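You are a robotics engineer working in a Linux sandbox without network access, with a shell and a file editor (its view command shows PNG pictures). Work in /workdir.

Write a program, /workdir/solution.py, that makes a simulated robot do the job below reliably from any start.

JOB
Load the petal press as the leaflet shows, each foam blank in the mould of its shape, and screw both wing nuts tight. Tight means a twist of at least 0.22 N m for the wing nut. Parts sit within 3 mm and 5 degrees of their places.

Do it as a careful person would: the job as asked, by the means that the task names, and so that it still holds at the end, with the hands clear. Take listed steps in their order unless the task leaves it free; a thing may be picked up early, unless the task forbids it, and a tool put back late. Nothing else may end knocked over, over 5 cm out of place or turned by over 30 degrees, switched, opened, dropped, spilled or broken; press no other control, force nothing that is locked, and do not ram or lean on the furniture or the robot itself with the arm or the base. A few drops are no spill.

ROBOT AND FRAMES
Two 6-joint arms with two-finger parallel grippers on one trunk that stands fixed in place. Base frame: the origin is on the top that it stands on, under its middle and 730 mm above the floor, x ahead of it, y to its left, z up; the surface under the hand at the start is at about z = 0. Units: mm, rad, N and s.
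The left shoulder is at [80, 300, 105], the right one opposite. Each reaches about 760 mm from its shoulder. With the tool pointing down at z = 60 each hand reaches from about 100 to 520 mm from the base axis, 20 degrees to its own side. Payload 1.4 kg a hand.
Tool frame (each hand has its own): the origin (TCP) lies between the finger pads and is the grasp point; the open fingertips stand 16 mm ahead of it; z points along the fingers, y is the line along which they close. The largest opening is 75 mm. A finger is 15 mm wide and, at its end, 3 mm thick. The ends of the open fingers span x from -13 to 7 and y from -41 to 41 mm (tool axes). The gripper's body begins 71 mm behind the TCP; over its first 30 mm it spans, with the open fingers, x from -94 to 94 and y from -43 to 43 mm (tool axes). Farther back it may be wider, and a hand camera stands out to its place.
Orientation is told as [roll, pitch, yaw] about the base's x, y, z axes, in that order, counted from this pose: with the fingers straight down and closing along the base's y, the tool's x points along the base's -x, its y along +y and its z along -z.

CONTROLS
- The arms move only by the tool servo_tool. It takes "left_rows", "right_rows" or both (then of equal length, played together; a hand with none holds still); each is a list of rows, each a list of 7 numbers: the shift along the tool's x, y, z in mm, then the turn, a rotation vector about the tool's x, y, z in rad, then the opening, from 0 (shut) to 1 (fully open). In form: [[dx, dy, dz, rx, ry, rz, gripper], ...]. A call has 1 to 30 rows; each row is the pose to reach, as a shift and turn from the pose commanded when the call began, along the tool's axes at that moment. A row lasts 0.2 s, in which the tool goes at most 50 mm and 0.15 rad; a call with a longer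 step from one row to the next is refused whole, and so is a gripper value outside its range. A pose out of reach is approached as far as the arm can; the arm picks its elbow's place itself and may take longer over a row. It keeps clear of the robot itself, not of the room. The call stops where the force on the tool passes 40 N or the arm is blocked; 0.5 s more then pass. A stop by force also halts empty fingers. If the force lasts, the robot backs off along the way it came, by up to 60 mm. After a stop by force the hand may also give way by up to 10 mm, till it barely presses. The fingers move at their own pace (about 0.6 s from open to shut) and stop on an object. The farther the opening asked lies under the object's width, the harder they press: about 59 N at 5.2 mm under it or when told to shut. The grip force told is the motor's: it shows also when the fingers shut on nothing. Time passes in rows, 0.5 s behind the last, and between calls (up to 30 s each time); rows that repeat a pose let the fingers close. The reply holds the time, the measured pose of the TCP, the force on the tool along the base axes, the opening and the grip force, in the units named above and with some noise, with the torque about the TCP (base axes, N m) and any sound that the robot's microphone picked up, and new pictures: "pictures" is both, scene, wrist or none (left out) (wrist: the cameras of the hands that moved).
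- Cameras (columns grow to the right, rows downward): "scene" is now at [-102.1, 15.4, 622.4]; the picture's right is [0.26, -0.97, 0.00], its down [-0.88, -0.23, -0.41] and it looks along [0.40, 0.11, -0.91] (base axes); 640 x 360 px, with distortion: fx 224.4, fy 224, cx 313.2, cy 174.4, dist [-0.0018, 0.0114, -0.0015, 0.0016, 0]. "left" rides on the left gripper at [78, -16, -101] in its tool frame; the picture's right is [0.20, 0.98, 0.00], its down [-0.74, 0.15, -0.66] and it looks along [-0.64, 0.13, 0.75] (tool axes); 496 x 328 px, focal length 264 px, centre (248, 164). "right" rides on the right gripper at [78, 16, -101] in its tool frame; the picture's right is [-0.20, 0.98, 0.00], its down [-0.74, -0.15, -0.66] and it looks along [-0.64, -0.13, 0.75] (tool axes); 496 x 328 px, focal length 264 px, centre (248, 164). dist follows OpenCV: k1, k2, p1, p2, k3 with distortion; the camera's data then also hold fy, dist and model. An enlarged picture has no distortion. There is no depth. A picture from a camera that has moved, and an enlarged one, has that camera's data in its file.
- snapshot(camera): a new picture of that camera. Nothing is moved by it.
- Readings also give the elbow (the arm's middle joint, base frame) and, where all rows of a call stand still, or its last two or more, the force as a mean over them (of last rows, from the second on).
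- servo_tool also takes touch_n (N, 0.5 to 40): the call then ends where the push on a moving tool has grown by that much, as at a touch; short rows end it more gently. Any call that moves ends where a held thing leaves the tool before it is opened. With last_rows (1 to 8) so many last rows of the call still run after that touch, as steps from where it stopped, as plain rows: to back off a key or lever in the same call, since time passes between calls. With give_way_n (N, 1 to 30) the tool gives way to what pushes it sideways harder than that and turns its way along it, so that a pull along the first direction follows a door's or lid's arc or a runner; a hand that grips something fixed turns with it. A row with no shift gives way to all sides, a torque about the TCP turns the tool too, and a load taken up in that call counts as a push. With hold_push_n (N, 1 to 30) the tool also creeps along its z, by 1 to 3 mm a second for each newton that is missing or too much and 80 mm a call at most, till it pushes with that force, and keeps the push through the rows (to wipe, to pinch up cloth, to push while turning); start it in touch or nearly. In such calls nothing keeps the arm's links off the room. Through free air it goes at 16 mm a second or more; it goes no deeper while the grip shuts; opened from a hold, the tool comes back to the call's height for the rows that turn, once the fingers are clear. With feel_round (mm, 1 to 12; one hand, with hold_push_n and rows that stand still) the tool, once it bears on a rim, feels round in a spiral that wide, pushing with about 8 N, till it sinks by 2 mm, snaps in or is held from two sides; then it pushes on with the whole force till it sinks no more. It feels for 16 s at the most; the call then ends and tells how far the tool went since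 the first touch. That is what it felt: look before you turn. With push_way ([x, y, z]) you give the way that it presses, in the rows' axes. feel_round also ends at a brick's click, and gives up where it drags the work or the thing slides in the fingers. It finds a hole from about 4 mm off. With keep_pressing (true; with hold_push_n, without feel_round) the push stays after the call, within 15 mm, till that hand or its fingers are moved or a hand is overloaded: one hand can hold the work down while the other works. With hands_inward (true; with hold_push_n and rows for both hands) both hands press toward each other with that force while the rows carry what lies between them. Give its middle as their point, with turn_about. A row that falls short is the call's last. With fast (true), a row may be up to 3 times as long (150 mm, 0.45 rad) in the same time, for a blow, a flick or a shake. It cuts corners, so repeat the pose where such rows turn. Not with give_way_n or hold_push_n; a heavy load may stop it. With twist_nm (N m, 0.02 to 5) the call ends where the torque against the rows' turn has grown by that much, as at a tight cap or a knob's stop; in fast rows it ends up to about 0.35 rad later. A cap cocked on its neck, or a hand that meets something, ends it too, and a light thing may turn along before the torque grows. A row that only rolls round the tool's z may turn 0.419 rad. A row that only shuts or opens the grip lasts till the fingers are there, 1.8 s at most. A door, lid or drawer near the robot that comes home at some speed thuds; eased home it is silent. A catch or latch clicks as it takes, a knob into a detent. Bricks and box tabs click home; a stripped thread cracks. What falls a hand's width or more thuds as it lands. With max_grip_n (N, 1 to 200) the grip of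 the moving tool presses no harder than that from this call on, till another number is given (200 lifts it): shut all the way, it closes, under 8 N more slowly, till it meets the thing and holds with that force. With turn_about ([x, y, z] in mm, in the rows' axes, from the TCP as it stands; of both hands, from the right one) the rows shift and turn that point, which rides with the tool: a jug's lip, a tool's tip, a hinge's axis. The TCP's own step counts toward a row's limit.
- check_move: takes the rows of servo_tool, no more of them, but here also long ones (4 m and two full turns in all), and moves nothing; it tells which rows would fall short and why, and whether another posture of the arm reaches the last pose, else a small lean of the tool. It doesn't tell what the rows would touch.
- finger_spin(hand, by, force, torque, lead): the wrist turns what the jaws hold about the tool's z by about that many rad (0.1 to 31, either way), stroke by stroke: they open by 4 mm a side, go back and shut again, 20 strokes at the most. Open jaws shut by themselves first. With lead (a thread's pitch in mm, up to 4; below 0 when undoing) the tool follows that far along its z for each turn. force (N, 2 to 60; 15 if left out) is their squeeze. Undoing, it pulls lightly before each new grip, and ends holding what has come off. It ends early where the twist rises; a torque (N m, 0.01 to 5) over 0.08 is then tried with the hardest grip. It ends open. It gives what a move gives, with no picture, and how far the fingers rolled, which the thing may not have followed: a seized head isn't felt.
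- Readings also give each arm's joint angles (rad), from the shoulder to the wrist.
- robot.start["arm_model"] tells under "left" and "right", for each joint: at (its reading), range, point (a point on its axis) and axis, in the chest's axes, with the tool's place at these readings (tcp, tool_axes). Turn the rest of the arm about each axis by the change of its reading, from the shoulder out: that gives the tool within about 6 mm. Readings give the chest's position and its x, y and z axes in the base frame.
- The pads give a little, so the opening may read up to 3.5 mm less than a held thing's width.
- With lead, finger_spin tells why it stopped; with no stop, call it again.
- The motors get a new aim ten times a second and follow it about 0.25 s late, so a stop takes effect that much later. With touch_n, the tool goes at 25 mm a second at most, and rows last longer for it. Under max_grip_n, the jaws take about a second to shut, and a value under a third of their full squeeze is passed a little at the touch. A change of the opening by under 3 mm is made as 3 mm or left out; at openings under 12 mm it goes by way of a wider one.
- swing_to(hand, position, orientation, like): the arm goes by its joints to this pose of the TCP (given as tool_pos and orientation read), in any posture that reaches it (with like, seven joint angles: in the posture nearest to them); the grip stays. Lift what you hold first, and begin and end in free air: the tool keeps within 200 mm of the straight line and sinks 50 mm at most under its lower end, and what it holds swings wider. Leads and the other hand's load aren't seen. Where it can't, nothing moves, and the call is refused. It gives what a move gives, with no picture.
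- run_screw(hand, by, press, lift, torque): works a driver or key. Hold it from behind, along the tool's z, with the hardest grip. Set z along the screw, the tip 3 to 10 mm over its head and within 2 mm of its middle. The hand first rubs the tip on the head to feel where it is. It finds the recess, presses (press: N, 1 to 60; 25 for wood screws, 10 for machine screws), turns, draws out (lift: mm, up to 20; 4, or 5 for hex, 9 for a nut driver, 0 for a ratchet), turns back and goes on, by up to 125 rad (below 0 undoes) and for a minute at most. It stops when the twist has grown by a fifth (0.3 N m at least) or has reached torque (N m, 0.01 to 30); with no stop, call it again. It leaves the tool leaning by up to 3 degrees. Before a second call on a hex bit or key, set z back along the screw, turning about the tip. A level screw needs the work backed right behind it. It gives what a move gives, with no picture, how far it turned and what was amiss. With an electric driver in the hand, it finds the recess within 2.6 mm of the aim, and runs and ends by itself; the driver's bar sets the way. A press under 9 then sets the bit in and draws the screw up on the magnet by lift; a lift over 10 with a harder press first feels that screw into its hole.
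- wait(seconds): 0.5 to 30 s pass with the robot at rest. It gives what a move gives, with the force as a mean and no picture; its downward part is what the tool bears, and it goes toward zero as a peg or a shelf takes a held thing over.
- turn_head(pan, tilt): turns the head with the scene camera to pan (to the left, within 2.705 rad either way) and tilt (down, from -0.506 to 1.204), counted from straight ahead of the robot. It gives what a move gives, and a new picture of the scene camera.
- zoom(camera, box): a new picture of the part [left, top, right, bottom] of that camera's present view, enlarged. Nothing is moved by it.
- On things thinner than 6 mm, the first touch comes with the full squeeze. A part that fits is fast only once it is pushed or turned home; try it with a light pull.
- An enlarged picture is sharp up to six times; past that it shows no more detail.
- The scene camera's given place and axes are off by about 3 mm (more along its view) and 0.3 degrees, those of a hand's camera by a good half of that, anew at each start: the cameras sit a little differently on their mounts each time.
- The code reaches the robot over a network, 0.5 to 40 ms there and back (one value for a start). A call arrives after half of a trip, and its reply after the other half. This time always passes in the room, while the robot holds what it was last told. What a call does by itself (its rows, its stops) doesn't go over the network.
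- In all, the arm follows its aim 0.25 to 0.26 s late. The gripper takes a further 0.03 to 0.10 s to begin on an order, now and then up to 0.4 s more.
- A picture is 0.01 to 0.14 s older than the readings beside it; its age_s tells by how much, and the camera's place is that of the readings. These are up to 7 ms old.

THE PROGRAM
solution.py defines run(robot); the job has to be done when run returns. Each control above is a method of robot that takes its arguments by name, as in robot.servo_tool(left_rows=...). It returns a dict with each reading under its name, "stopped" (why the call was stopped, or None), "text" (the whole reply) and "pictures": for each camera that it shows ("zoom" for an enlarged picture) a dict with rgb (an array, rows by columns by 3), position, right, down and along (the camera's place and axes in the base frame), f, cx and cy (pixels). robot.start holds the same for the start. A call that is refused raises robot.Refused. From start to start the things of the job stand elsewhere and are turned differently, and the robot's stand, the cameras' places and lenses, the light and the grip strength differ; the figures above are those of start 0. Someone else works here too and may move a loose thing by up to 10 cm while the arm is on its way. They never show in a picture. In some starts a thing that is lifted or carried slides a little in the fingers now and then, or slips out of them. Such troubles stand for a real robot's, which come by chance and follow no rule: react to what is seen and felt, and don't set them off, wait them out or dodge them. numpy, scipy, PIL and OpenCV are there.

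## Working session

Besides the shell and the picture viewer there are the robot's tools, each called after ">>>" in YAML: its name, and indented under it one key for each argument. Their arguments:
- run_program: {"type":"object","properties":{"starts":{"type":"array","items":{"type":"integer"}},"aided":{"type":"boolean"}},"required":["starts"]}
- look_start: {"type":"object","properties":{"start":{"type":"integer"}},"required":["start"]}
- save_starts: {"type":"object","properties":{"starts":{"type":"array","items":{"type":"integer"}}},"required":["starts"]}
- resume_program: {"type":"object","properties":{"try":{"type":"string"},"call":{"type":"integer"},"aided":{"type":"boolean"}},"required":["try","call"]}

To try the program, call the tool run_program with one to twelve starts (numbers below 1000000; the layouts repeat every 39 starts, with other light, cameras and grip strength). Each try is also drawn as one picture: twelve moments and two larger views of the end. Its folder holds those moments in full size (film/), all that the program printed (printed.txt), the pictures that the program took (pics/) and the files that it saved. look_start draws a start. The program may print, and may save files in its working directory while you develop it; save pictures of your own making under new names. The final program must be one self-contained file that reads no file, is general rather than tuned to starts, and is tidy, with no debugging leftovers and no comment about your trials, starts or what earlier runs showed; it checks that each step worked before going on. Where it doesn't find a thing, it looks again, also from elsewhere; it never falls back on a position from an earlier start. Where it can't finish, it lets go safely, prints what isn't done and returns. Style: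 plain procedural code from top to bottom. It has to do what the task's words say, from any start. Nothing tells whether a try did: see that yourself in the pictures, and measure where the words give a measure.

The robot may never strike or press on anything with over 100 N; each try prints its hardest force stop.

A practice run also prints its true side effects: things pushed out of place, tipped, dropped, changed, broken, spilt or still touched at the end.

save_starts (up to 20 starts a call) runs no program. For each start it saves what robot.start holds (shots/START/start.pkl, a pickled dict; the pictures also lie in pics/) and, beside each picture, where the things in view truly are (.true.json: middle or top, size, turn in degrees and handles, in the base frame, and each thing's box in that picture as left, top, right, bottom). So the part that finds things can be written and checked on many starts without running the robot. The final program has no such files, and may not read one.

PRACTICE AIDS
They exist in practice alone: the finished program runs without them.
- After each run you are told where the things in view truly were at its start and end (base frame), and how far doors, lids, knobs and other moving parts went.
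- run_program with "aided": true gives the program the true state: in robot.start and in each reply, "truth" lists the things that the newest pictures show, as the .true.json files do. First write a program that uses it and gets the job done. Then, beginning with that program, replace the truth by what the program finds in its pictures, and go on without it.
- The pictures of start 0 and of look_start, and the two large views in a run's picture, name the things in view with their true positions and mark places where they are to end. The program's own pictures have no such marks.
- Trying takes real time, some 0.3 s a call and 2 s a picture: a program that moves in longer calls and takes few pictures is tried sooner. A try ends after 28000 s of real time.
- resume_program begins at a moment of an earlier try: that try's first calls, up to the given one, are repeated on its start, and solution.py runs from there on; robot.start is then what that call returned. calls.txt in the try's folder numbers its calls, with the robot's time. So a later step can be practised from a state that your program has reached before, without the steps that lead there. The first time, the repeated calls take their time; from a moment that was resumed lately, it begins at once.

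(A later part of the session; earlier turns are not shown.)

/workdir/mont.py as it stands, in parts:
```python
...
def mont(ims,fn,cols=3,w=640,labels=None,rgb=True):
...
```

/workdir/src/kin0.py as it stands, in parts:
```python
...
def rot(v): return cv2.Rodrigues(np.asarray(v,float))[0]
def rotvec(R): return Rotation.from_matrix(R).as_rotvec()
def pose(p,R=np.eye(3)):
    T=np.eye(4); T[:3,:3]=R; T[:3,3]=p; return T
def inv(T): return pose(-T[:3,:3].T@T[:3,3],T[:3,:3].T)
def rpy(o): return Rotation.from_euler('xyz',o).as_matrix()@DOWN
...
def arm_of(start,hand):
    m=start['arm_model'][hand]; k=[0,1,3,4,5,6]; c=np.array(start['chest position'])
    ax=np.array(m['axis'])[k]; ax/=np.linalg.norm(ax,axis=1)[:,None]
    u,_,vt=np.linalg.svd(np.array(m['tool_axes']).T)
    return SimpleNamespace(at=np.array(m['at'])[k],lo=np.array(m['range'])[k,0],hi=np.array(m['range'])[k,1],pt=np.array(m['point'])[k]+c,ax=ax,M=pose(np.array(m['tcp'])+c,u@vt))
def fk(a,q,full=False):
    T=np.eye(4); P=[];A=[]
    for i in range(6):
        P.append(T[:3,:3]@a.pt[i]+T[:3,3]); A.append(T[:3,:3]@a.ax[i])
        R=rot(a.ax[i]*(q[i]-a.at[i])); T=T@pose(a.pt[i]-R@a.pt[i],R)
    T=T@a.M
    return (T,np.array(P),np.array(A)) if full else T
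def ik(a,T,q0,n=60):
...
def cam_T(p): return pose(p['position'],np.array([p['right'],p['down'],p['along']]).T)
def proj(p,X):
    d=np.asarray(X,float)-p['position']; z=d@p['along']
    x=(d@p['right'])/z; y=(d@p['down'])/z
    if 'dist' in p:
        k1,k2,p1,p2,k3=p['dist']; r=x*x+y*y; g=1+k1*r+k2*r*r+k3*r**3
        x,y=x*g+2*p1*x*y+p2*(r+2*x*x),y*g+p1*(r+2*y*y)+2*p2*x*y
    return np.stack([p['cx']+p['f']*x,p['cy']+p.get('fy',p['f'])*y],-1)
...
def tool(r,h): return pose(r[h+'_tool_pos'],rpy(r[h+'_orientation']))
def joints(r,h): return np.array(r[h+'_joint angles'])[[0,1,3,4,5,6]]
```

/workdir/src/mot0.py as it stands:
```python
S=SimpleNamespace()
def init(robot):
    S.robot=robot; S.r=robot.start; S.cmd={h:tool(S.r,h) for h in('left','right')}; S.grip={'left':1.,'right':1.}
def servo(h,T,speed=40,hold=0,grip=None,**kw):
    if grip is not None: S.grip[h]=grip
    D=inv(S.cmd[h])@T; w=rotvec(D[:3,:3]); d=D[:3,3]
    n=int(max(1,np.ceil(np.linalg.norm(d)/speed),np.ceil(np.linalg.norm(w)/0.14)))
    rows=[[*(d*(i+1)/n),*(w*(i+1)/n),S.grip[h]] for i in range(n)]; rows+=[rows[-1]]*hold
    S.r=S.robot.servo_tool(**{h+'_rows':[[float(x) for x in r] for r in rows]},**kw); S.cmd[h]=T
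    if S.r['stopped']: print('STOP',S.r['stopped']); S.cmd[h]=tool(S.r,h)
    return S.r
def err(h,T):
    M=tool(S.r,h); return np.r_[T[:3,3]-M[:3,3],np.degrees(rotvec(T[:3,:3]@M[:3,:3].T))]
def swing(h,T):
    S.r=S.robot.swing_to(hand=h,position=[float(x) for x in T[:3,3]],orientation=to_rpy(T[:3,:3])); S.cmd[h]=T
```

View /workdir/pics/m.png

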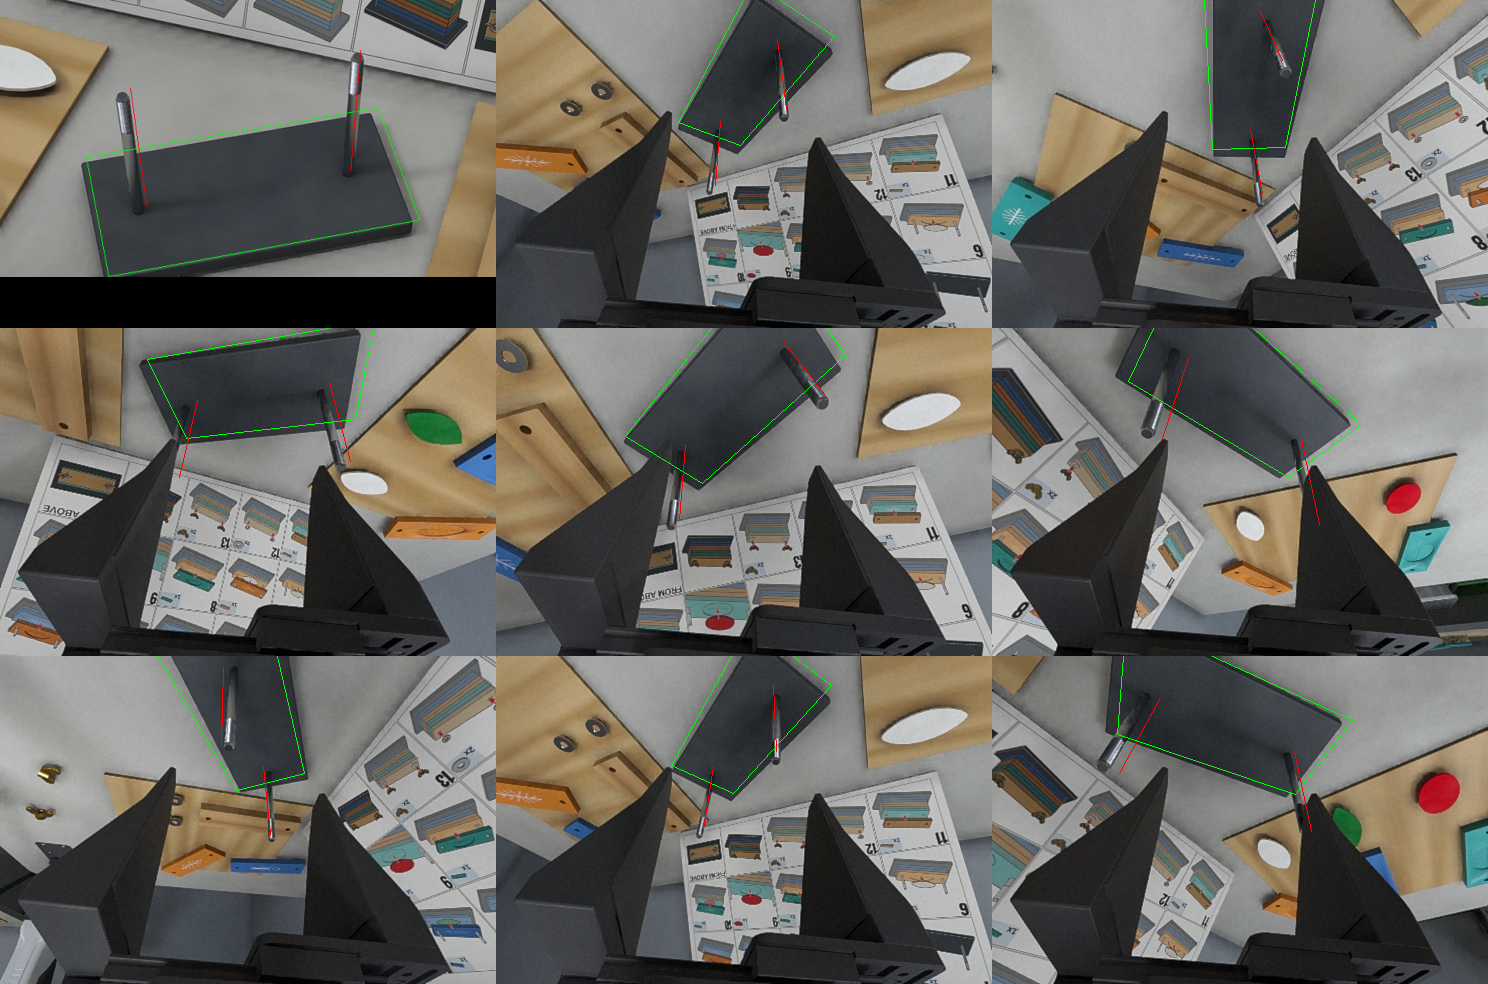

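```bash
cd /workdir
cat > src/fit0.py <<'E'
from scipy.spatial import ConvexHull
def apply(T,X): return np.asarray(X,float)@T[:3,:3].T+T[:3,3]
def ring(r,n=24,c=(0,0)):
    a=np.arange(n)*2*np.pi/n; return np.c_[c[0]+r*np.cos(a),c[1]+r*np.sin(a)]
def rect(l,w): return np.array([[1,1],[-1,1],[-1,-1],[1,-1]])*[l/2,w/2]
def prism(outline,z0,z1): return np.array([[x,y,z] for x,y in outline for z in (z0,z1)])
def solid(V,step=3.):
    """A convex solid: its planes, and points along its edges with their tangent and the two faces' normals."""
    V=np.asarray(V,float); h=ConvexHull(V); rows=[]
    for f,(tri,nb) in enumerate(zip(h.simplices,h.neighbors)):
        for k,g in enumerate(nb):
            n1,n2=h.equations[f,:3],h.equations[g,:3]
            if g<f or n1@n2>0.9999: continue
            a,b=V[np.delete(tri,k)]; L=np.linalg.norm(b-a); m=max(1,int(round(L/step)))
            rows+=[[*(a+(b-a)*(i+.5)/m),*((b-a)/L),*n1,*n2] for i in range(m)]
    return SimpleNamespace(planes=np.unique(h.equations.round(6),axis=0),edges=np.array(rows),V=V)
def hole(x,z,r,n=20):
    a=np.arange(n)*2*np.pi/n; c,s,o=np.cos(a),np.sin(a),np.zeros(n)
    return np.c_[x+r*c,r*s,z+o,-s,c,o,o,o,1+o,-c,-s,o]
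def shape(solids,holes=()):
    E=np.vstack([s.edges for s in solids]+list(holes))
    return SimpleNamespace(solids=solids,edges=E,is_hole=np.arange(len(E))>=sum(len(s.edges) for s in solids))
def hidden(solids,eye,P,margin=-0.3):
    out=np.zeros(len(P),bool)
    for s in solids:
        a=s.planes[:,:3]@eye+s.planes[:,3]-margin; b=P@s.planes[:,:3].T+s.planes[:,3]-margin
        with np.errstate(divide='ignore',invalid='ignore'): t=a/(a-b)
        enter=np.where((a>0)&(b<=0),t,0).max(1); leave=np.where((a<=0)&(b>0),t,1).min(1)
        out|=~((a>0)&(b>0)).any(1)&(enter<leave)
    return out
def outline(sh,T,pic,blockers=()):
    eye=apply(inv(T),pic['position']); E=sh.edges; v=eye-E[:,:3]
    f1=(v*E[:,6:9]).sum(1)>0; f2=(v*E[:,9:12]).sum(1)>0
    sharp=(E[:,6:9]*E[:,9:12]).sum(1)<0.5
    k=np.flatnonzero((f1!=f2)|(f1&sharp)); k=k[~hidden(sh.solids,eye,E[k,:3])]
    for solids,B in blockers:
        k=k[~hidden(solids,apply(inv(B),pic['position']),apply(inv(B)@T,E[k,:3]),0.5)]
    P=apply(T,E[k,:3]); k,P=[x[(P-pic['position'])@pic['along']>20] for x in (k,P)]
    uv=proj(pic,P); t=proj(pic,P+0.1*E[k,3:6]@T[:3,:3].T)-uv
    n=np.c_[t[:,1],-t[:,0]]/np.maximum(np.linalg.norm(t,axis=1),1e-9)[:,None]
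    o=proj(pic,P+0.1*(E[k,6:9]+E[k,9:12])@T[:3,:3].T)-uv; n*=np.where((n*o).sum(1)<0,-1,1)[:,None]
    H,W=pic['rgb'].shape[:2]; ok=(uv>3).all(1)&(uv<[W-3,H-3]).all(1)
    return k[ok],P[ok],uv[ok],n[ok],(f1!=f2)[k][ok]
def sample(img,uv):
    m=(uv-0.5).astype(np.float32).reshape(len(uv),-1,2)
    return cv2.remap(img,m[...,0],m[...,1],cv2.INTER_LINEAR,borderMode=cv2.BORDER_REPLICATE)
def smooth(pic):
    if 'soft' not in pic: pic['soft']=cv2.GaussianBlur(pic['rgb'].astype(np.float32),(0,0),0.7)
    return pic['soft']
def find_edges(pic,uv,n,reach):
    s=np.arange(-np.ceil(reach)-1.5,np.ceil(reach)+1.51,0.5); t=np.c_[-n[:,1],n[:,0]]
    line=uv[:,None]+s[None,:,None]*n[:,None]
    c=sum(sample(smooth(pic),line+d*t[:,None]) for d in(-1.,0.,1.))/3
    g=np.linalg.norm(c[:,2:]-c[:,:-2],axis=2); s=s[1:-1]
    peak=(g[:,1:-1]>=g[:,:-2])&(g[:,1:-1]>g[:,2:])
    like=peak*np.sqrt(g[:,1:-1])*np.exp(-0.5*(s[1:-1]/(0.7*reach))**2)*(g[:,1:-1]>2)
    j=like.argmax(1)+1; i=np.arange(len(j)); a,b,d=g[i,j-1],g[i,j],g[i,j+1]
    off=s[j]+0.25*np.clip((a-d)/np.minimum(a-2*b+d,-1e-6),-1,1)
    return off,(like.max(1)>0)*b*b/(b*b+36)
def nudge(T,d): return pose(T[:3,3]+d[:3],rot(d[3:])@T[:3,:3])
def fit(sh,T,pics,sigma,reaches=(10,7,5,3,2,1.5,1.5),blockers=()):
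    T0=T; W=np.diag(1/np.array(sigma,float)**2)
    for reach in reaches:
        J=[];e=[];w=[]
        for pic in pics:
            k,P,uv,n,sil=outline(sh,T,pic,blockers)
            if len(k)<5: continue
            off,q=find_edges(pic,uv,n,reach)
            G=np.stack([((proj(pic,P+0.1*a)-uv)*n).sum(1)*10 for a in np.eye(3)],1)
            J.append(np.c_[G,np.cross(P-T[:3,3],G)]); e.append(off); w.append(q*np.where(sil,1,.5))
        if not J: return T,0,None
        J,e,w=np.vstack(J),np.concatenate(e),np.concatenate(w)
        d0=np.r_[T[:3,3]-T0[:3,3],rotvec(T[:3,:3]@T0[:3,:3].T)]; d=np.zeros(6)
        for sc in np.geomspace(reach,max(0.5,reach/5),5):
            u=w/(1+((e-J@d)/sc)**2)**2; H=(J.T*u)@J
            d=np.linalg.solve(H+W,(J.T*u)@e-W@d0)
        T=nudge(T,d)
    r=e-J@d
    return T,float(np.mean(w*(np.abs(r)<1))),H
def draw(pic,items,scale=1,blockers=()):
    im=cv2.resize(pic['rgb'],None,fx=scale,fy=scale,interpolation=cv2.INTER_CUBIC)
    for sh,T in items:
        k,P,uv,n,sil=outline(sh,T,pic,blockers)
        for (u,v),s in zip(uv*scale,sil): im[int(v),int(u)]=(0,255,0) if s else (255,0,255)
    return im
E
cat > t1.py <<'E'
exec(open('src/kin0.py').read());exec(open('src/fit0.py').read()); from mont import mont
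o=pickle.load(open('runs/005_start5/out.pkl','rb'))
def base(sp=70,h=12,r=4,top=118): return shape([solid(prism(rect(200,100),0,h))]+[solid(np.vstack([prism(ring(r,24,(s,0)),h,top-1),prism(ring(r-1,24,(s,0)),top,top)])) for s in(-sp,sp)])
B=base(); T0=pose([402,188,0],rot([0,0,np.radians(120)]))
T,q,H=fit(B,T0,[o['zs']],[10,10,10,.1,.1,.1]); print(T,q)
z=pickle.load(open('runs/004_start1/out.pkl','rb'))['0press base']
T1,q,H=fit(B,pose([302,-7,0],rot([0,0,np.radians(-80)])),[z],[10,10,10,.1,.1,.1]); print(T1,q)
ims=[draw(o['zs'],[(B,T)],2),draw(z,[(B,T1)],2)]
for x in o['out'][:2]:
    T2,q,H=fit(B,T0,[x['pic']],[10,10,10,.1,.1,.1],(20,14,10,7,5,3,2,1.5)); print(T2,q); ims.append(draw(x['pic'],[(B,T2)],2)[:500])
mont(ims,'pics/m.png',2,900)
E
python3 t1.py
```

```text
[[ -0.51  -0.86  -0.   399.73]
 [  0.86  -0.51  -0.   190.87]
 [  0.    -0.     1.    -3.9 ]
 [  0.     0.     0.     1.  ]] 0.7134029462018556
[[  0.17   0.99  -0.   301.13]
 [ -0.99   0.17  -0.01  -4.09]
 [ -0.01   0.01   1.     0.73]
 [  0.     0.     0.     1.  ]] 0.7604128573735555
[[ -0.47  -0.88  -0.05 414.39]
 [  0.88  -0.47  -0.01 180.92]
 [ -0.02  -0.05   1.     4.26]
 [  0.     0.     0.     1.  ]] 0.7606397206782047
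[[ -0.47  -0.88  -0.08 411.79]
 [  0.88  -0.47   0.   181.15]
 [ -0.04  -0.07   1.     4.15]
 [  0.     0.     0.     1.  ]] 0.7107941894683727
```

View /workdir/pics/m.png

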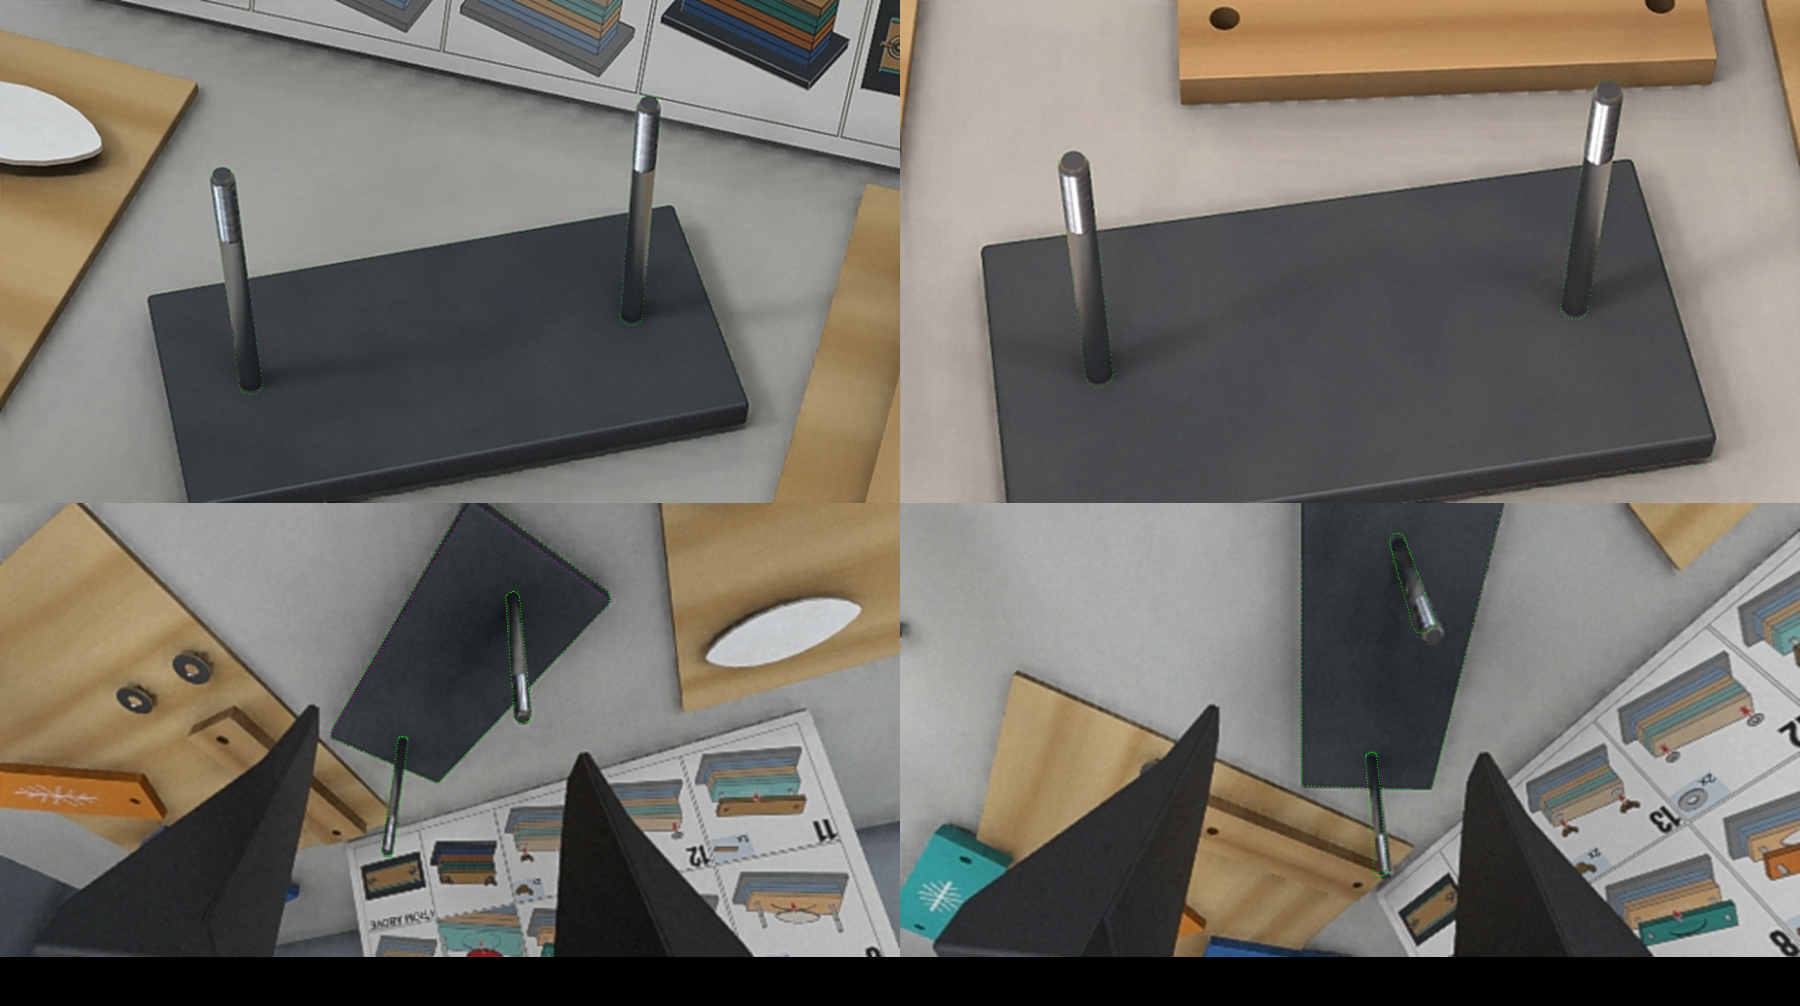

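```bash
cd /workdir; cat > t2.py <<'E'
exec(open('src/kin0.py').read());exec(open('src/fit0.py').read()); from mont import mont
from scipy.optimize import least_squares
o=pickle.load(open('runs/005_start5/out.pkl','rb'))
def base(sp=70,h=12,r=4,top=118): return shape([solid(prism(rect(200,100),0,h))]+[solid(np.vstack([prism(ring(r,24,(s,0)),h,top-1),prism(ring(r-1,24,(s,0)),top,top)])) for s in(-sp,sp)])
B=base(); T0=pose([402,188,0],rot([0,0,np.radians(120.4)]))
a=arm_of(o['start'],'left'); X=o['out']; rng=np.random.default_rng(0)
for x in X:
    best=None
    for k in range(14):
        c=x['pic']['position']; R=rot(rng.normal(0,.012,3)+[-.05,.03,0]); Ti=pose(c+rng.normal(0,3,3),R)@pose(-c)@T0
        T2,q,H=fit(B,Ti,[x['pic']],[10,10,10,.1,.1,.1],(20,14,10,7,5,3,2,1.5,1.5))
        if best is None or q>best[1]: best=(T2,q,H)
    x['fit']=best; x['q'],_=ik(a,tool(x['r'],'left'),joints(x['r'],'left')); x['qc'],_=ik(a,x['cmd'],x['q'])
    print(round(best[1],2),best[0][:3,3]-T0[:3,3],np.degrees(rotvec(best[0][:3,:3]@T0[:3,:3].T)),np.sqrt(np.diag(np.linalg.inv(best[2])))[:3],x['q'],np.degrees(x['q']-joints(x['r'],'left')).round(1),np.degrees(x['qc']-x['q']))
    x['pic'].pop('soft')
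pickle.dump(o,open('cal5.pkl','wb'))
E
time python3 t2.py
```

```text
0.76 [12.4  -7.08  4.26] [ 0.48 -3.05 -2.55] [0.26 0.18 0.4 ] [ 0.26 -0.05  1.57  1.42  1.51 -0.46] [ 0.  -0.1 -0.   0.   0.  -0.1] [ 0.2   0.89 -1.28  0.81 -0.72 -0.49]
0.82 [ 9.99 -7.82  5.33] [ 0.15 -2.59 -2.52] [0.29 0.32 0.47] [ 0.4   0.14  1.43  1.47  1.6  -0.82] [-0. -0.  0.  0.  0.  0.] [ 0.42  0.77 -1.07  0.84  0.62 -0.33]
0.72 [10.28 -5.77  5.2 ] [-0.38 -1.88 -2.41] [0.2  0.13 0.3 ] [0.44 0.18 1.42 1.36 1.71 0.58] [-0.   0.1 -0.2  0.  -0.   0.1] [ 0.43  0.38  0.98 -1.03  0.51  0.65]
0.77 [ 8.36 -3.74  2.42] [ 0.31 -2.49 -2.23] [0.18 0.13 0.33] [ 0.39  0.38  1.23  1.49  1.69 -0.07] [ 0.   0.  -0.1  0.  -0.   0. ] [-0.19  1.09 -1.21  0.75 -0.37 -0.31]
0.67 [ 7.39 -4.78  2.53] [ 0.65 -1.94 -2.33] [0.14 0.26 0.37] [0.39 0.41 1.23 1.49 1.74 1.37] [-0.   0.  -0.2  0.1  0.  -0. ] [ 0.25 -0.95  0.19  0.36  0.44  0.32]
0.79 [10.7  -1.71  3.92] [ 0.82 -2.8  -2.05] [0.22 0.49 0.46] [ 0.09  0.12  1.42  1.48  1.33 -1.47] [ 0.   0.  -0.1  0.1  0.  -0. ] [-0.31 -1.13 -0.66  0.87 -0.55 -0.54]
0.75 [12.77 -4.49  3.93] [ 0.75 -2.98 -2.47] [0.24 0.17 0.38] [ 0.21 -0.    1.48  1.45  1.47 -0.46] [-0.1 -0.  -0.   0.2 -0.1  0.1] [ 0.44 -0.96  0.76 -0.49  0.69  0.79]
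0.7 [ 6.61 -4.8   2.81] [ 0.61 -2.21 -2.78] [0.19 0.14 0.3 ] [0.33 0.3  1.35 1.44 1.67 1.04] [-0.  -0.1 -0.  -0.  -0.1 -0.1] [ 0.2   1.77 -2.01  0.94  0.36  0.53]
0.71 [ 8.49 -3.13  2.12] [ 0.64 -2.23 -2.06] [0.16 0.22 0.41] [0.33 0.33 1.3  1.44 1.63 1.33] [ 0.1  0.  -0.1  0.   0.1  0.1] [-0.12  1.1  -1.17 -0.25 -0.62  0.76]
0.79 [ 9.11 -2.03  3.53] [ 0.68 -3.04 -2.29] [0.14 0.11 0.26] [0.24 0.25 1.39 1.39 1.53 0.53] [ 0.1 -0.1  0.  -0.  -0.  -0.1] [-0.28 -1.    0.32 -0.53 -0.56 -0.37]
0.77 [13.27 -6.42  6.58] [ 0.58 -2.93 -2.63] [0.32 0.16 0.39] [ 0.36 -0.12  1.6   1.39  1.6   0.06] [ 0.   0.  -0.1 -0.   0.   0.1] [ 0.39 -0.08  0.47 -0.85  0.43 -0.49]
0.82 [ 9.33 -4.75  3.71] [ 0.78 -2.44 -2.22] [0.17 0.19 0.35] [0.33 0.16 1.41 1.41 1.6  1.45] [-0.   0.1 -0.1  0.1 -0.1 -0.2] [ 0.02  1.04 -1.5   0.84 -0.48  0.83]
0.83 [10.79 -6.24  3.58] [ 0.38 -2.81 -2.36] [0.22 0.14 0.32] [0.43 0.31 1.24 1.48 1.67 0.03] [-0.  -0.  -0.  -0.1  0.  -0. ] [ 0.2   0.42  0.5  -0.04  0.55 -0.31]
0.71 [10.04 -3.73  4.24] [ 0.18 -1.17 -1.85] [0.17 0.15 0.33] [0.4  0.32 1.23 1.48 1.67 0.91] [ 0.   0.  -0.1  0.1  0.  -0.1] [-0.14 -0.22  0.38  0.33  0.39  0.7 ]
0.73 [11.51 -3.04  5.17] [ 0.7  -3.02 -2.11] [0.21 0.15 0.3 ] [ 0.21 -0.02  1.68  1.23  1.45 -0.46] [-0.   0.   0.  -0.1  0.1  0. ] [-0.54 -1.06  0.85 -0.87 -0.68 -0.52]
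0.78 [10.09 -6.18  3.71] [ 0.47 -2.61 -2.35] [0.17 0.38 0.43] [ 0.26  0.13  1.46  1.45  1.45 -1.42] [-0.   0.1 -0.1  0.1  0.1 -0. ] [ 0.37  0.65 -0.63  0.48  0.62 -0.24]
0.73 [ 11.37 -10.19   7.72] [-0.12 -1.74 -2.37] [0.31 0.18 0.37] [0.63 0.09 1.36 1.51 1.84 0.88] [-0.1 -0.  -0.1  0.  -0.1 -0. ] [ 0.01 -0.19 -0.74  0.53  0.34  0.18]
0.83 [11.52 -2.87  4.95] [ 0.63 -2.8  -1.99] [0.32 0.57 0.56] [ 0.2   0.02  1.51  1.38  1.43 -1.21] [-0.1 -0.  -0.1  0.1 -0.1  0. ] [-0.44  0.76  0.17  0.62 -0.65 -0.8 ]
0.68 [ 10.   -10.56   6.53] [-1.04 -1.28 -2.52] [0.32 0.18 0.36] [0.66 0.09 1.44 1.49 1.89 0.89] [-0.1 -0.  -0.   0.  -0.  -0.1] [ 0.11  1.23 -1.46  0.65  0.25  0.37]
0.8 [11.67 -5.14  5.07] [ 0.24 -2.57 -2.11] [0.33 0.43 0.51] [ 0.29  0.06  1.47  1.46  1.52 -0.98] [-0.   0.  -0.1  0.   0.  -0.1] [-0.32  0.89 -1.1   0.58 -0.52 -0.5 ]
0.78 [ 11.36 -11.61   8.46] [-0.39 -1.82 -2.64] [0.38 0.16 0.41] [0.67 0.01 1.45 1.52 1.82 0.54] [ 0.1 -0.  -0.1  0.   0.  -0.1] [ 0.01 -0.75 -1.02  0.83  0.35  0.44]
0.82 [11.74 -3.34  5.58] [ 0.67 -2.6  -2.01] [0.39 0.51 0.54] [ 0.2  -0.04  1.53  1.42  1.46 -1.  ] [-0.  -0.  -0.   0.   0.1 -0.1] [-0.19  0.85 -0.56  0.81 -0.54 -0.3 ]
0.77 [12.79 -4.49  6.96] [ 0.73 -3.17 -2.25] [0.27 0.13 0.34] [ 0.31 -0.1   1.67  1.23  1.5   0.15] [-0.  -0.  -0.1  0.   0.1 -0. ] [ 0.03 -0.92  0.77 -0.83  0.18  0.25]
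0.71 [11.33 -8.45  6.65] [-0.04 -1.4  -1.98] [0.27 0.18 0.36] [0.55 0.12 1.37 1.45 1.75 0.92] [ 0.  -0.  -0.  -0.   0.   0.1] [ 0.36  1.3  -1.34  0.77  0.7   0.53]
0.77 [13.01 -5.27  5.28] [ 0.31 -2.86 -2.18] [0.3  0.17 0.42] [ 0.4   0.06  1.38  1.48  1.65 -0.1 ] [ 0.  -0.  -0.1  0.1 -0.   0. ] [-0.22 -0.88  0.42  0.78 -0.41 -0.4 ]
0.82 [10.15 -7.47  5.7 ] [ 0.32 -2.37 -2.24] [0.23 0.16 0.3 ] [0.51 0.19 1.36 1.47 1.79 0.98] [ 0.1  0.1 -0.2  0.1  0.   0.1] [ 0.02  0.94 -1.4  -0.31  0.28  0.15]
0.72 [11.79 -8.68  7.34] [-0.66 -1.45 -2.48] [0.32 0.15 0.4 ] [0.56 0.02 1.49 1.43 1.79 0.56] [ 0.   0.  -0.1  0.1  0.1  0. ] [-0.02 -0.71  0.58 -0.79  0.27 -0.77]
0.78 [11.79 -5.6   4.08] [ 0.29 -2.82 -2.22] [0.22 0.14 0.35] [ 0.39  0.13  1.44  1.41  1.63 -0.12] [ 0.1  0.   0.1 -0.   0.   0.1] [-0.4   0.78 -1.16  0.37 -0.26 -0.55]
0.79 [12.57 -8.29  8.22] [ 0.02 -2.27 -2.23] [0.33 0.18 0.42] [0.53 0.01 1.43 1.45 1.72 0.77] [ 0.   0.1 -0.1  0.1 -0.   0. ] [ 0.28 -0.91  0.55  0.48  0.47  0.55]
0.69 [10.82 -5.37  4.48] [ 0.26 -1.1  -1.78] [0.2  0.15 0.36] [0.38 0.2  1.34 1.45 1.6  0.88] [-0.  -0.1  0.1 -0.  -0.  -0.1] [-0.39  0.58 -0.51  0.63 -0.61  0.36]
real	0m8.632s
user	0m8.713s
sys	0m0.104s
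```

```bash
cd /workdir; cat > t3.py <<'E'
exec(open('src/kin0.py').read());exec(open('src/fit0.py').read()); from mont import mont
from scipy.optimize import least_squares
o=pickle.load(open('cal5.pkl','rb'))
def base(sp=70,h=12,r=4,top=118): return shape([solid(prism(rect(200,100),0,h))]+[solid(np.vstack([prism(ring(r,24,(s,0)),h,top-1),prism(ring(r-1,24,(s,0)),top,top)])) for s in(-sp,sp)])
B=base(); T0=pose([402,188,0],rot([0,0,np.radians(120)]))
a=arm_of(o['start'],'left'); X=o['out']
Ms=[inv(tool(x['r'],'left'))@cam_T(x['pic']) for x in X]
print('mount spread',np.std([m[:3,3] for m in Ms],0),np.degrees(np.std([rotvec(m[:3,:3]@Ms[0][:3,:3].T) for m in Ms],0)))
M=pose(np.mean([m[:3,3] for m in Ms],0),Rotation.from_matrix([m[:3,:3] for m in Ms]).mean().as_matrix())
for x in X:
    C=cam_T(x['pic']); u,_,vt=np.linalg.svd(C[:3,:3]); C[:3,:3]=u@vt; x['C']=C
    x['q'],_=ik(a,C@inv(M),x['q'])
    F,P,A=fk(a,x['q'],True); g=np.array([0,0,-9.81e-3])
    coms=[((P[1]+P[2])/2,1.3,1),((P[2]+P[3])/2,1.0,2),(P[5],0.8,4),(apply(F,[-30,0,-90]),.7,5)]
    x['tau']=np.array([sum(m*np.cross(c-P[j],g)@A[j] for c,m,k in coms if k>=j) for j in range(6)])
    x['s']=np.clip((x['qc']-x['q'])/np.radians([.3,.7,.7,.6,.4,.4]),-1,1)
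def pred(p,x):
    q=x['q']+p[:6]+p[15:21]*x['tau']+p[21:27]*x['s']
    C=fk(a,q)@pose(p[6:9],rot(p[9:12]))@M
    Tb=nudge(T0,np.r_[p[12:14],0,0,0,p[14]])
    return x['C']@inv(C)@Tb
def diff(p,x):
    T=pred(p,x); F=x['fit'][0]; return np.r_[F[:3,3]-T[:3,3],rotvec(F[:3,:3]@T[:3,:3].T)]
def solve(sig,p0):
    def res(p): return np.concatenate([np.linalg.cholesky(np.linalg.inv(np.linalg.inv(x['fit'][2])+np.diag([.01]*3+[1e-7]*3))).T@diff(p,x) for x in X]+[p/sig])
    return least_squares(res,p0,loss='soft_l1',x_scale=sig)
for name,c,b in(('offs',1e-7,1e-7),('offs',1e-7,1e-7),('offs+comp',.01,1e-7),('offs+backlash',1e-7,.01),('all',.01,.01)):
    sig=np.r_[[.04]*6,[2]*3,[.004]*3,.3,.3,.005,[c]*6,[b]*6]
    r=solve(sig,np.zeros(27)); p=r.x
    for x in X: x['fit']=fit(B,pred(p,x),[x['pic']],[3,3,3,.03,.03,.03],(4,3,2,1.5,1.5))
    r=solve(sig,p); p=r.x
    D=np.array([diff(p,x) for x in X]); D[:,3:]*=57.3
    print(name,r.cost,'rms',D.std(0),'\n offs deg',np.degrees(p[:6]),'mount',p[6:9],np.degrees(p[9:12]),'base',p[12:14],np.degrees(p[14]),'\n comp deg/Nm',np.degrees(p[15:21]),'backlash',np.degrees(p[21:27]))
print(np.c_[D,[x['fit'][1] for x in X],[x['tau'] for x in X]][:12])
E
time python3 t3.py
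```

```text
mount spread [0.45 0.46 0.23] [0.05 0.04 0.04]
offs 285.27456112078704 rms [0.67 0.73 0.7  0.3  0.54 0.24] 
 offs deg [-1.12  0.01  0.64  1.56 -1.11  2.48] mount [-0.37 -0.95 -1.1 ] [-0.11  0.28 -0.01] base [-4.33  0.04] 1.5939555855959486 
 comp deg/Nm [-0. -0.  0.  0.  0. -0.] backlash [-0. -0.  0. -0.  0.  0.]
offs 284.8831766586135 rms [0.68 0.73 0.69 0.3  0.54 0.24] 
 offs deg [-1.12  0.02  0.63  1.57 -1.11  2.47] mount [-0.37 -0.94 -1.07] [-0.11  0.28 -0.01] base [-4.3   0.04] 1.5916931990905456 
 comp deg/Nm [-0. -0.  0.  0.  0. -0.] backlash [-0. -0.  0. -0.  0.  0.]
offs+comp 256.4020564337327 rms [0.55 0.7  0.67 0.27 0.51 0.24] 
 offs deg [-1.22  1.12 -0.35  2.23 -1.04  2.26] mount [ 0.01 -0.53  2.19] [-0.06  0.19 -0.01] base [-1.08  0.04] 1.4755162647699593 
 comp deg/Nm [-0.   -0.05 -0.13  0.66  0.04 -0.11] backlash [-0. -0.  0. -0.  0.  0.]
offs+backlash 219.02889037890134 rms [0.62 0.59 0.63 0.29 0.5  0.21] 
 offs deg [-1.21  0.21  0.35  1.7  -1.15  2.25] mount [-0.28 -0.98 -0.75] [-0.09  0.28 -0.01] base [-3.86  0.04] 1.4069223722132724 
 comp deg/Nm [ 0. -0.  0.  0.  0. -0.] backlash [-0.13 -0.05  0.   -0.03 -0.03  0.03]
all 187.2902362304788 rms [0.45 0.57 0.59 0.27 0.51 0.19] 
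 offs deg [-1.28  1.22 -0.66  2.19 -1.08  1.91] mount [ 0.03 -0.5   1.8 ] [-0.01  0.19 -0.01] base [-0.77  0.04] 1.1473484377411998 
 comp deg/Nm [-0.   -0.05 -0.08  0.7  -0.22 -0.15] backlash [-0.16 -0.06 -0.02 -0.05 -0.06  0.01]
[[ 1.03 -1.06 -1.46 -0.08 -0.23 -0.23  0.76  0.    4.62  5.04  0.31  0.01  0.  ]
 [-0.43  0.24  0.57 -0.06 -0.14 -0.01  0.82  0.    6.06  4.94  0.14 -0.09  0.01]
 [-0.16  0.75  0.61 -0.78  0.62 -0.02  0.7   0.    6.53  5.1   0.26 -0.06  0.  ]
 [-0.27  1.27 -0.25  0.07 -0.37  0.08  0.77  0.    7.88  4.83 -0.02 -0.1   0.01]
 [ 0.09  0.27 -0.37  0.1   0.16  0.17  0.67  0.    8.1   4.88  0.01 -0.04  0.  ]
 [-0.11  0.29  0.6   0.05  0.01  0.08  0.79  0.    6.    4.98  0.22  0.1   0.01]
 [ 0.63 -0.13 -1.48 -0.03  0.01 -0.1   0.75  0.    4.99  4.99  0.31  0.04  0.  ]
 [-0.38 -0.63  0.23 -0.28  1.17  0.13  0.69  0.    7.35  4.94  0.05  0.    0.  ]
 [-0.26  0.52 -0.26  0.03  0.08  0.18  0.7   0.    7.62  4.98  0.12  0.05 -0.01]
 [-0.07  0.47  0.7   0.02 -0.36 -0.11  0.79  0.    7.04  4.99  0.11  0.08 -0.01]
 [ 0.61  0.38 -0.83  0.04  0.07 -0.34  0.77  0.    4.16  5.09  0.4  -0.02  0.  ]
 [-0.58 -0.62 -0.13  0.09  0.06 -0.03  0.82  0.    6.43  5.1   0.28  0.07 -0.01]]
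real	0m16.341s
user	0m16.458s
sys	0m0.072s
```

```bash
cd /workdir; cat > exp.py <<'E'
def run(robot):
    init(robot); out={}
    s=robot.turn_head(pan=0.0,tilt=1.0)['pictures']['scene']
    def shot(n,h,w=45):
        c=apply(tool(S.r,h),[-15,0,-50]); u,v=proj(s,c)
        r=robot.zoom(camera='scene',box=[u-w*1.78,v-w,u+w*1.78,v+w]); out[n]=(r['pictures']['zoom'],tool(r,h),r[h+'_width'])
    for h,sg in(('left',1),('right',-1)):
        T=pose([200,sg*20,130],rpy([0,0,-sg*1.0])); swing(h,T)
        for g in(1,.75,.55,.32,.1,0):
            servo(h,T,grip=g,hold=4); r=robot.snapshot(camera=h); out[h,g]=(r['pictures'][h],tool(r,h),r[h+'_width']); print(h,g,r[h+'_width'],r[h+'_gripper_force'])
        if h=='left':
            for i,o in enumerate(([0,-0.9,-1.57],[0.9,-0.9,-1.57],[-0.6,-0.9,-1.57])):
              T=pose([300,0,250],rpy(o)); swing(h,T)
              for g in(1,0):
                servo(h,T,grip=g,hold=4); shot(('s',i,g),h)
            swing(h,pose([330,300,160],rpy([0,0,0])))
    pickle.dump(out,open('out.pkl','wb'))
E
cat src/kin0.py src/fit0.py src/mot0.py exp.py > solution.py
```

```text
(no output)
```

>>> run_program:
  starts: [18]

```text
start 18: the program crashed; ended at 5 s after 4 calls; force stops 0; side effects: press base is still touched; picture: runs/006_start18/film.png
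truly, at the start (base frame, mm): press base middle [305.0, 205.0, 59.0], turned 73.0 degrees; petal mould middle [360.0, 580.0, 12.0], turned -92.0 degrees; leaf blank middle [355.0, 418.0, 16.0], turned -92.0 degrees; mould cover middle [527.0, -151.0, 12.0], turned -29.0 degrees; petal mould middle [532.0, 623.0, 11.0], turned -106.0 degrees; lily blank middle [460.0, 414.0, 16.0], turned -92.0 degrees; mould cover middle [375.0, -157.0, 12.0], turned -90.0 degrees; petal mould middle [62.0, 510.0, 6.0], turned -120.0 degrees; tulip blank middle [250.0, 422.0, 16.0], turned -92.0 degrees; mould cover middle [195.0, -104.0, 11.0], turned -177.0 degrees; clamp bar middle [456.0, 96.0, 11.0], turned -67.0 degrees; washer middle [315.0, 35.0, 15.0], turned 90.0 degrees; washer middle [315.0, -27.0, 15.0], turned 90.0 degrees; wing nut middle [258.0, -224.0, 15.0], turned -168.0 degrees; wing nut middle [307.0, -167.0, 15.0], turned 170.0 degrees; parts board middle [358.0, 518.0, 7.0], turned -92.0 degrees
truly, at the end (base frame, mm): press base middle [169.0, -23.0, 59.0], turned 15.0 degrees; petal mould middle [360.0, 580.0, 12.0], turned -92.0 degrees; leaf blank middle [355.0, 418.0, 16.0], turned -92.0 degrees; mould cover middle [520.0, -189.0, 12.0], turned -13.0 degrees; petal mould middle [532.0, 623.0, 11.0], turned -106.0 degrees; mould cover middle [373.0, -228.0, 12.0], turned -74.0 degrees; petal mould middle [62.0, 510.0, 6.0], turned -120.0 degrees; mould cover middle [171.0, -204.0, 10.0], turned 133.0 degrees; clamp bar middle [418.0, 67.0, 10.0], turned -92.0 degrees; washer middle [330.0, -71.0, 7.0], turned -56.0 degrees; washer middle [286.0, -111.0, 7.0], turned 115.0 degrees; wing nut middle [277.0, -334.0, 14.0], turned -162.0 degrees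; wing nut middle [311.0, -259.0, 13.0], turned -172.0 degrees; parts board middle [358.0, -183.0, 7.0], turned -73.0 degrees; leaflet middle [643.0, 195.0, 133.0], turned -90.0 degrees
Traceback (most recent call last):
  File "solution.py", line 160, in run
    servo(h,T,grip=g,hold=4); r=robot.snapshot(camera=h); out[h,g]=(r['pictures'][h],tool(r,h),r[h+'_width']); print(h,g,r[h+'_width'],r[h+'_gripper_force'])
                                                                                     ~~~~^^^^^
  File "solution.py", line 49, in tool
    def tool(r,h): return pose(r[h+'_tool_pos'],rpy(r[h+'_orientation']))
                               ~^^^^^^^^^^^^^^^
KeyError: 'left_tool_pos'
```

```bash
cd /workdir
cat > exp.py <<'E'
def run(robot):
    init(robot); out={}
    s=robot.turn_head(pan=0.0,tilt=1.0)['pictures']['scene']
    def shot(n,h,w=45):
        S.r=r=robot.wait(seconds=1)
        c=apply(tool(S.r,h),[-15,0,-50]); u,v=proj(s,c)
        z=robot.zoom(camera='scene',box=[u-w*1.78,v-w,u+w*1.78,v+w]); out[n]=(z['pictures']['zoom'],tool(r,h),r[h+'_width'])
    for h,sg in(('left',1),('right',-1)):
        servo(h,pose([380,sg*295,220],rpy([0,-.3,0])))
        T=pose([150,sg*40,200],rpy([0,-.3,-sg*1.2])); swing(h,T)
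        for g in(1,.75,.55,.32,.1,0):
            r=servo(h,T,grip=g,hold=4); out[h,g]=(robot.snapshot(camera=h)['pictures'][h],tool(r,h),r[h+'_width']); print(h,g,r[h+'_width'],r[h+'_gripper_force'])
        if h=='left':
            for i,o in enumerate(([0,-0.9,-1.57],[0.9,-0.9,-1.57],[-0.6,-0.9,-1.57])):
              T=pose([300,0,250],rpy(o)); swing(h,T)
              for g in(1,0):
                servo(h,T,grip=g,hold=4); shot(('s',i,g),h)
            swing(h,pose([330,300,220],rpy([0,-.3,0])))
    pickle.dump(out,open('out.pkl','wb'))
E
cat src/kin0.py src/fit0.py src/mot0.py exp.py > solution.py
```

```text
(no output)
```

>>> run_program:
  starts: [18]
  aided: true

```text
start 18: the program crashed; ended at 32 s after 30 calls; force stops 0; side effects: none; picture: runs/007_start18/film.png
truly, at the start (base frame, mm): press base middle [305.0, 205.0, 59.0], turned 73.0 degrees; petal mould middle [360.0, 580.0, 12.0], turned -92.0 degrees; leaf blank middle [355.0, 418.0, 16.0], turned -92.0 degrees; mould cover middle [527.0, -151.0, 12.0], turned -29.0 degrees; petal mould middle [532.0, 623.0, 11.0], turned -106.0 degrees; lily blank middle [460.0, 414.0, 16.0], turned -92.0 degrees; mould cover middle [375.0, -157.0, 12.0], turned -90.0 degrees; petal mould middle [62.0, 510.0, 6.0], turned -120.0 degrees; tulip blank middle [250.0, 422.0, 16.0], turned -92.0 degrees; mould cover middle [195.0, -104.0, 11.0], turned -177.0 degrees; clamp bar middle [456.0, 96.0, 11.0], turned -67.0 degrees; washer middle [315.0, 35.0, 15.0], turned 90.0 degrees; washer middle [315.0, -27.0, 15.0], turned 90.0 degrees; wing nut middle [258.0, -224.0, 15.0], turned -168.0 degrees; wing nut middle [307.0, -167.0, 15.0], turned 170.0 degrees; parts board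 middle [358.0, 518.0, 7.0], turned -92.0 degrees
truly, at the end (base frame, mm): press base middle [305.0, 205.0, 59.0], turned 73.0 degrees; mould cover middle [527.0, -151.0, 12.0], turned -29.0 degrees; petal mould middle [532.0, 623.0, 11.0], turned -106.0 degrees; mould cover middle [375.0, -157.0, 12.0], turned -90.0 degrees; petal mould middle [62.0, 510.0, 6.0], turned -120.0 degrees; tulip blank middle [250.0, 422.0, 16.0], turned -92.0 degrees; mould cover middle [195.0, -104.0, 11.0], turned -177.0 degrees; clamp bar middle [456.0, 96.0, 11.0], turned -67.0 degrees; washer middle [315.0, 35.0, 15.0], turned 90.0 degrees; washer middle [315.0, -27.0, 15.0], turned 90.0 degrees; wing nut middle [258.0, -224.0, 15.0], turned -168.0 degrees; wing nut middle [307.0, -167.0, 15.0], turned 170.0 degrees; parts board middle [375.0, -95.0, 7.0], turned -90.0 degrees; leaflet middle [643.0, 195.0, 133.0], turned -90.0 degrees
left 1 75.0 0.0
left 0.75 55.9 0.1
left 0.55 41.0 0.0
left 0.32 24.0 0.0
left 0.1 8.0 0.1
left 0 0.0 41.3
Traceback (most recent call last):
  File "solution.py", line 165, in run
    T=pose([300,0,250],rpy(o)); swing(h,T)
                                ~~~~~^^^^^
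  File "solution.py", line 150, in swing
    S.r=S.robot.swing_to(hand=h,position=[float(x) for x in T[:3,3]],orientation=to_rpy(T[:3,:3])); S.cmd[h]=T
        ~~~~~~~~~~~~~~~~^^^^^^^^^^^^^^^^^^^^^^^^^^^^^^^^^^^^^^^^^^^^^^^^^^^^^^^^^^^^^^^^^^^^^^^^^^
Refused: it found no way there; nothing moved
```

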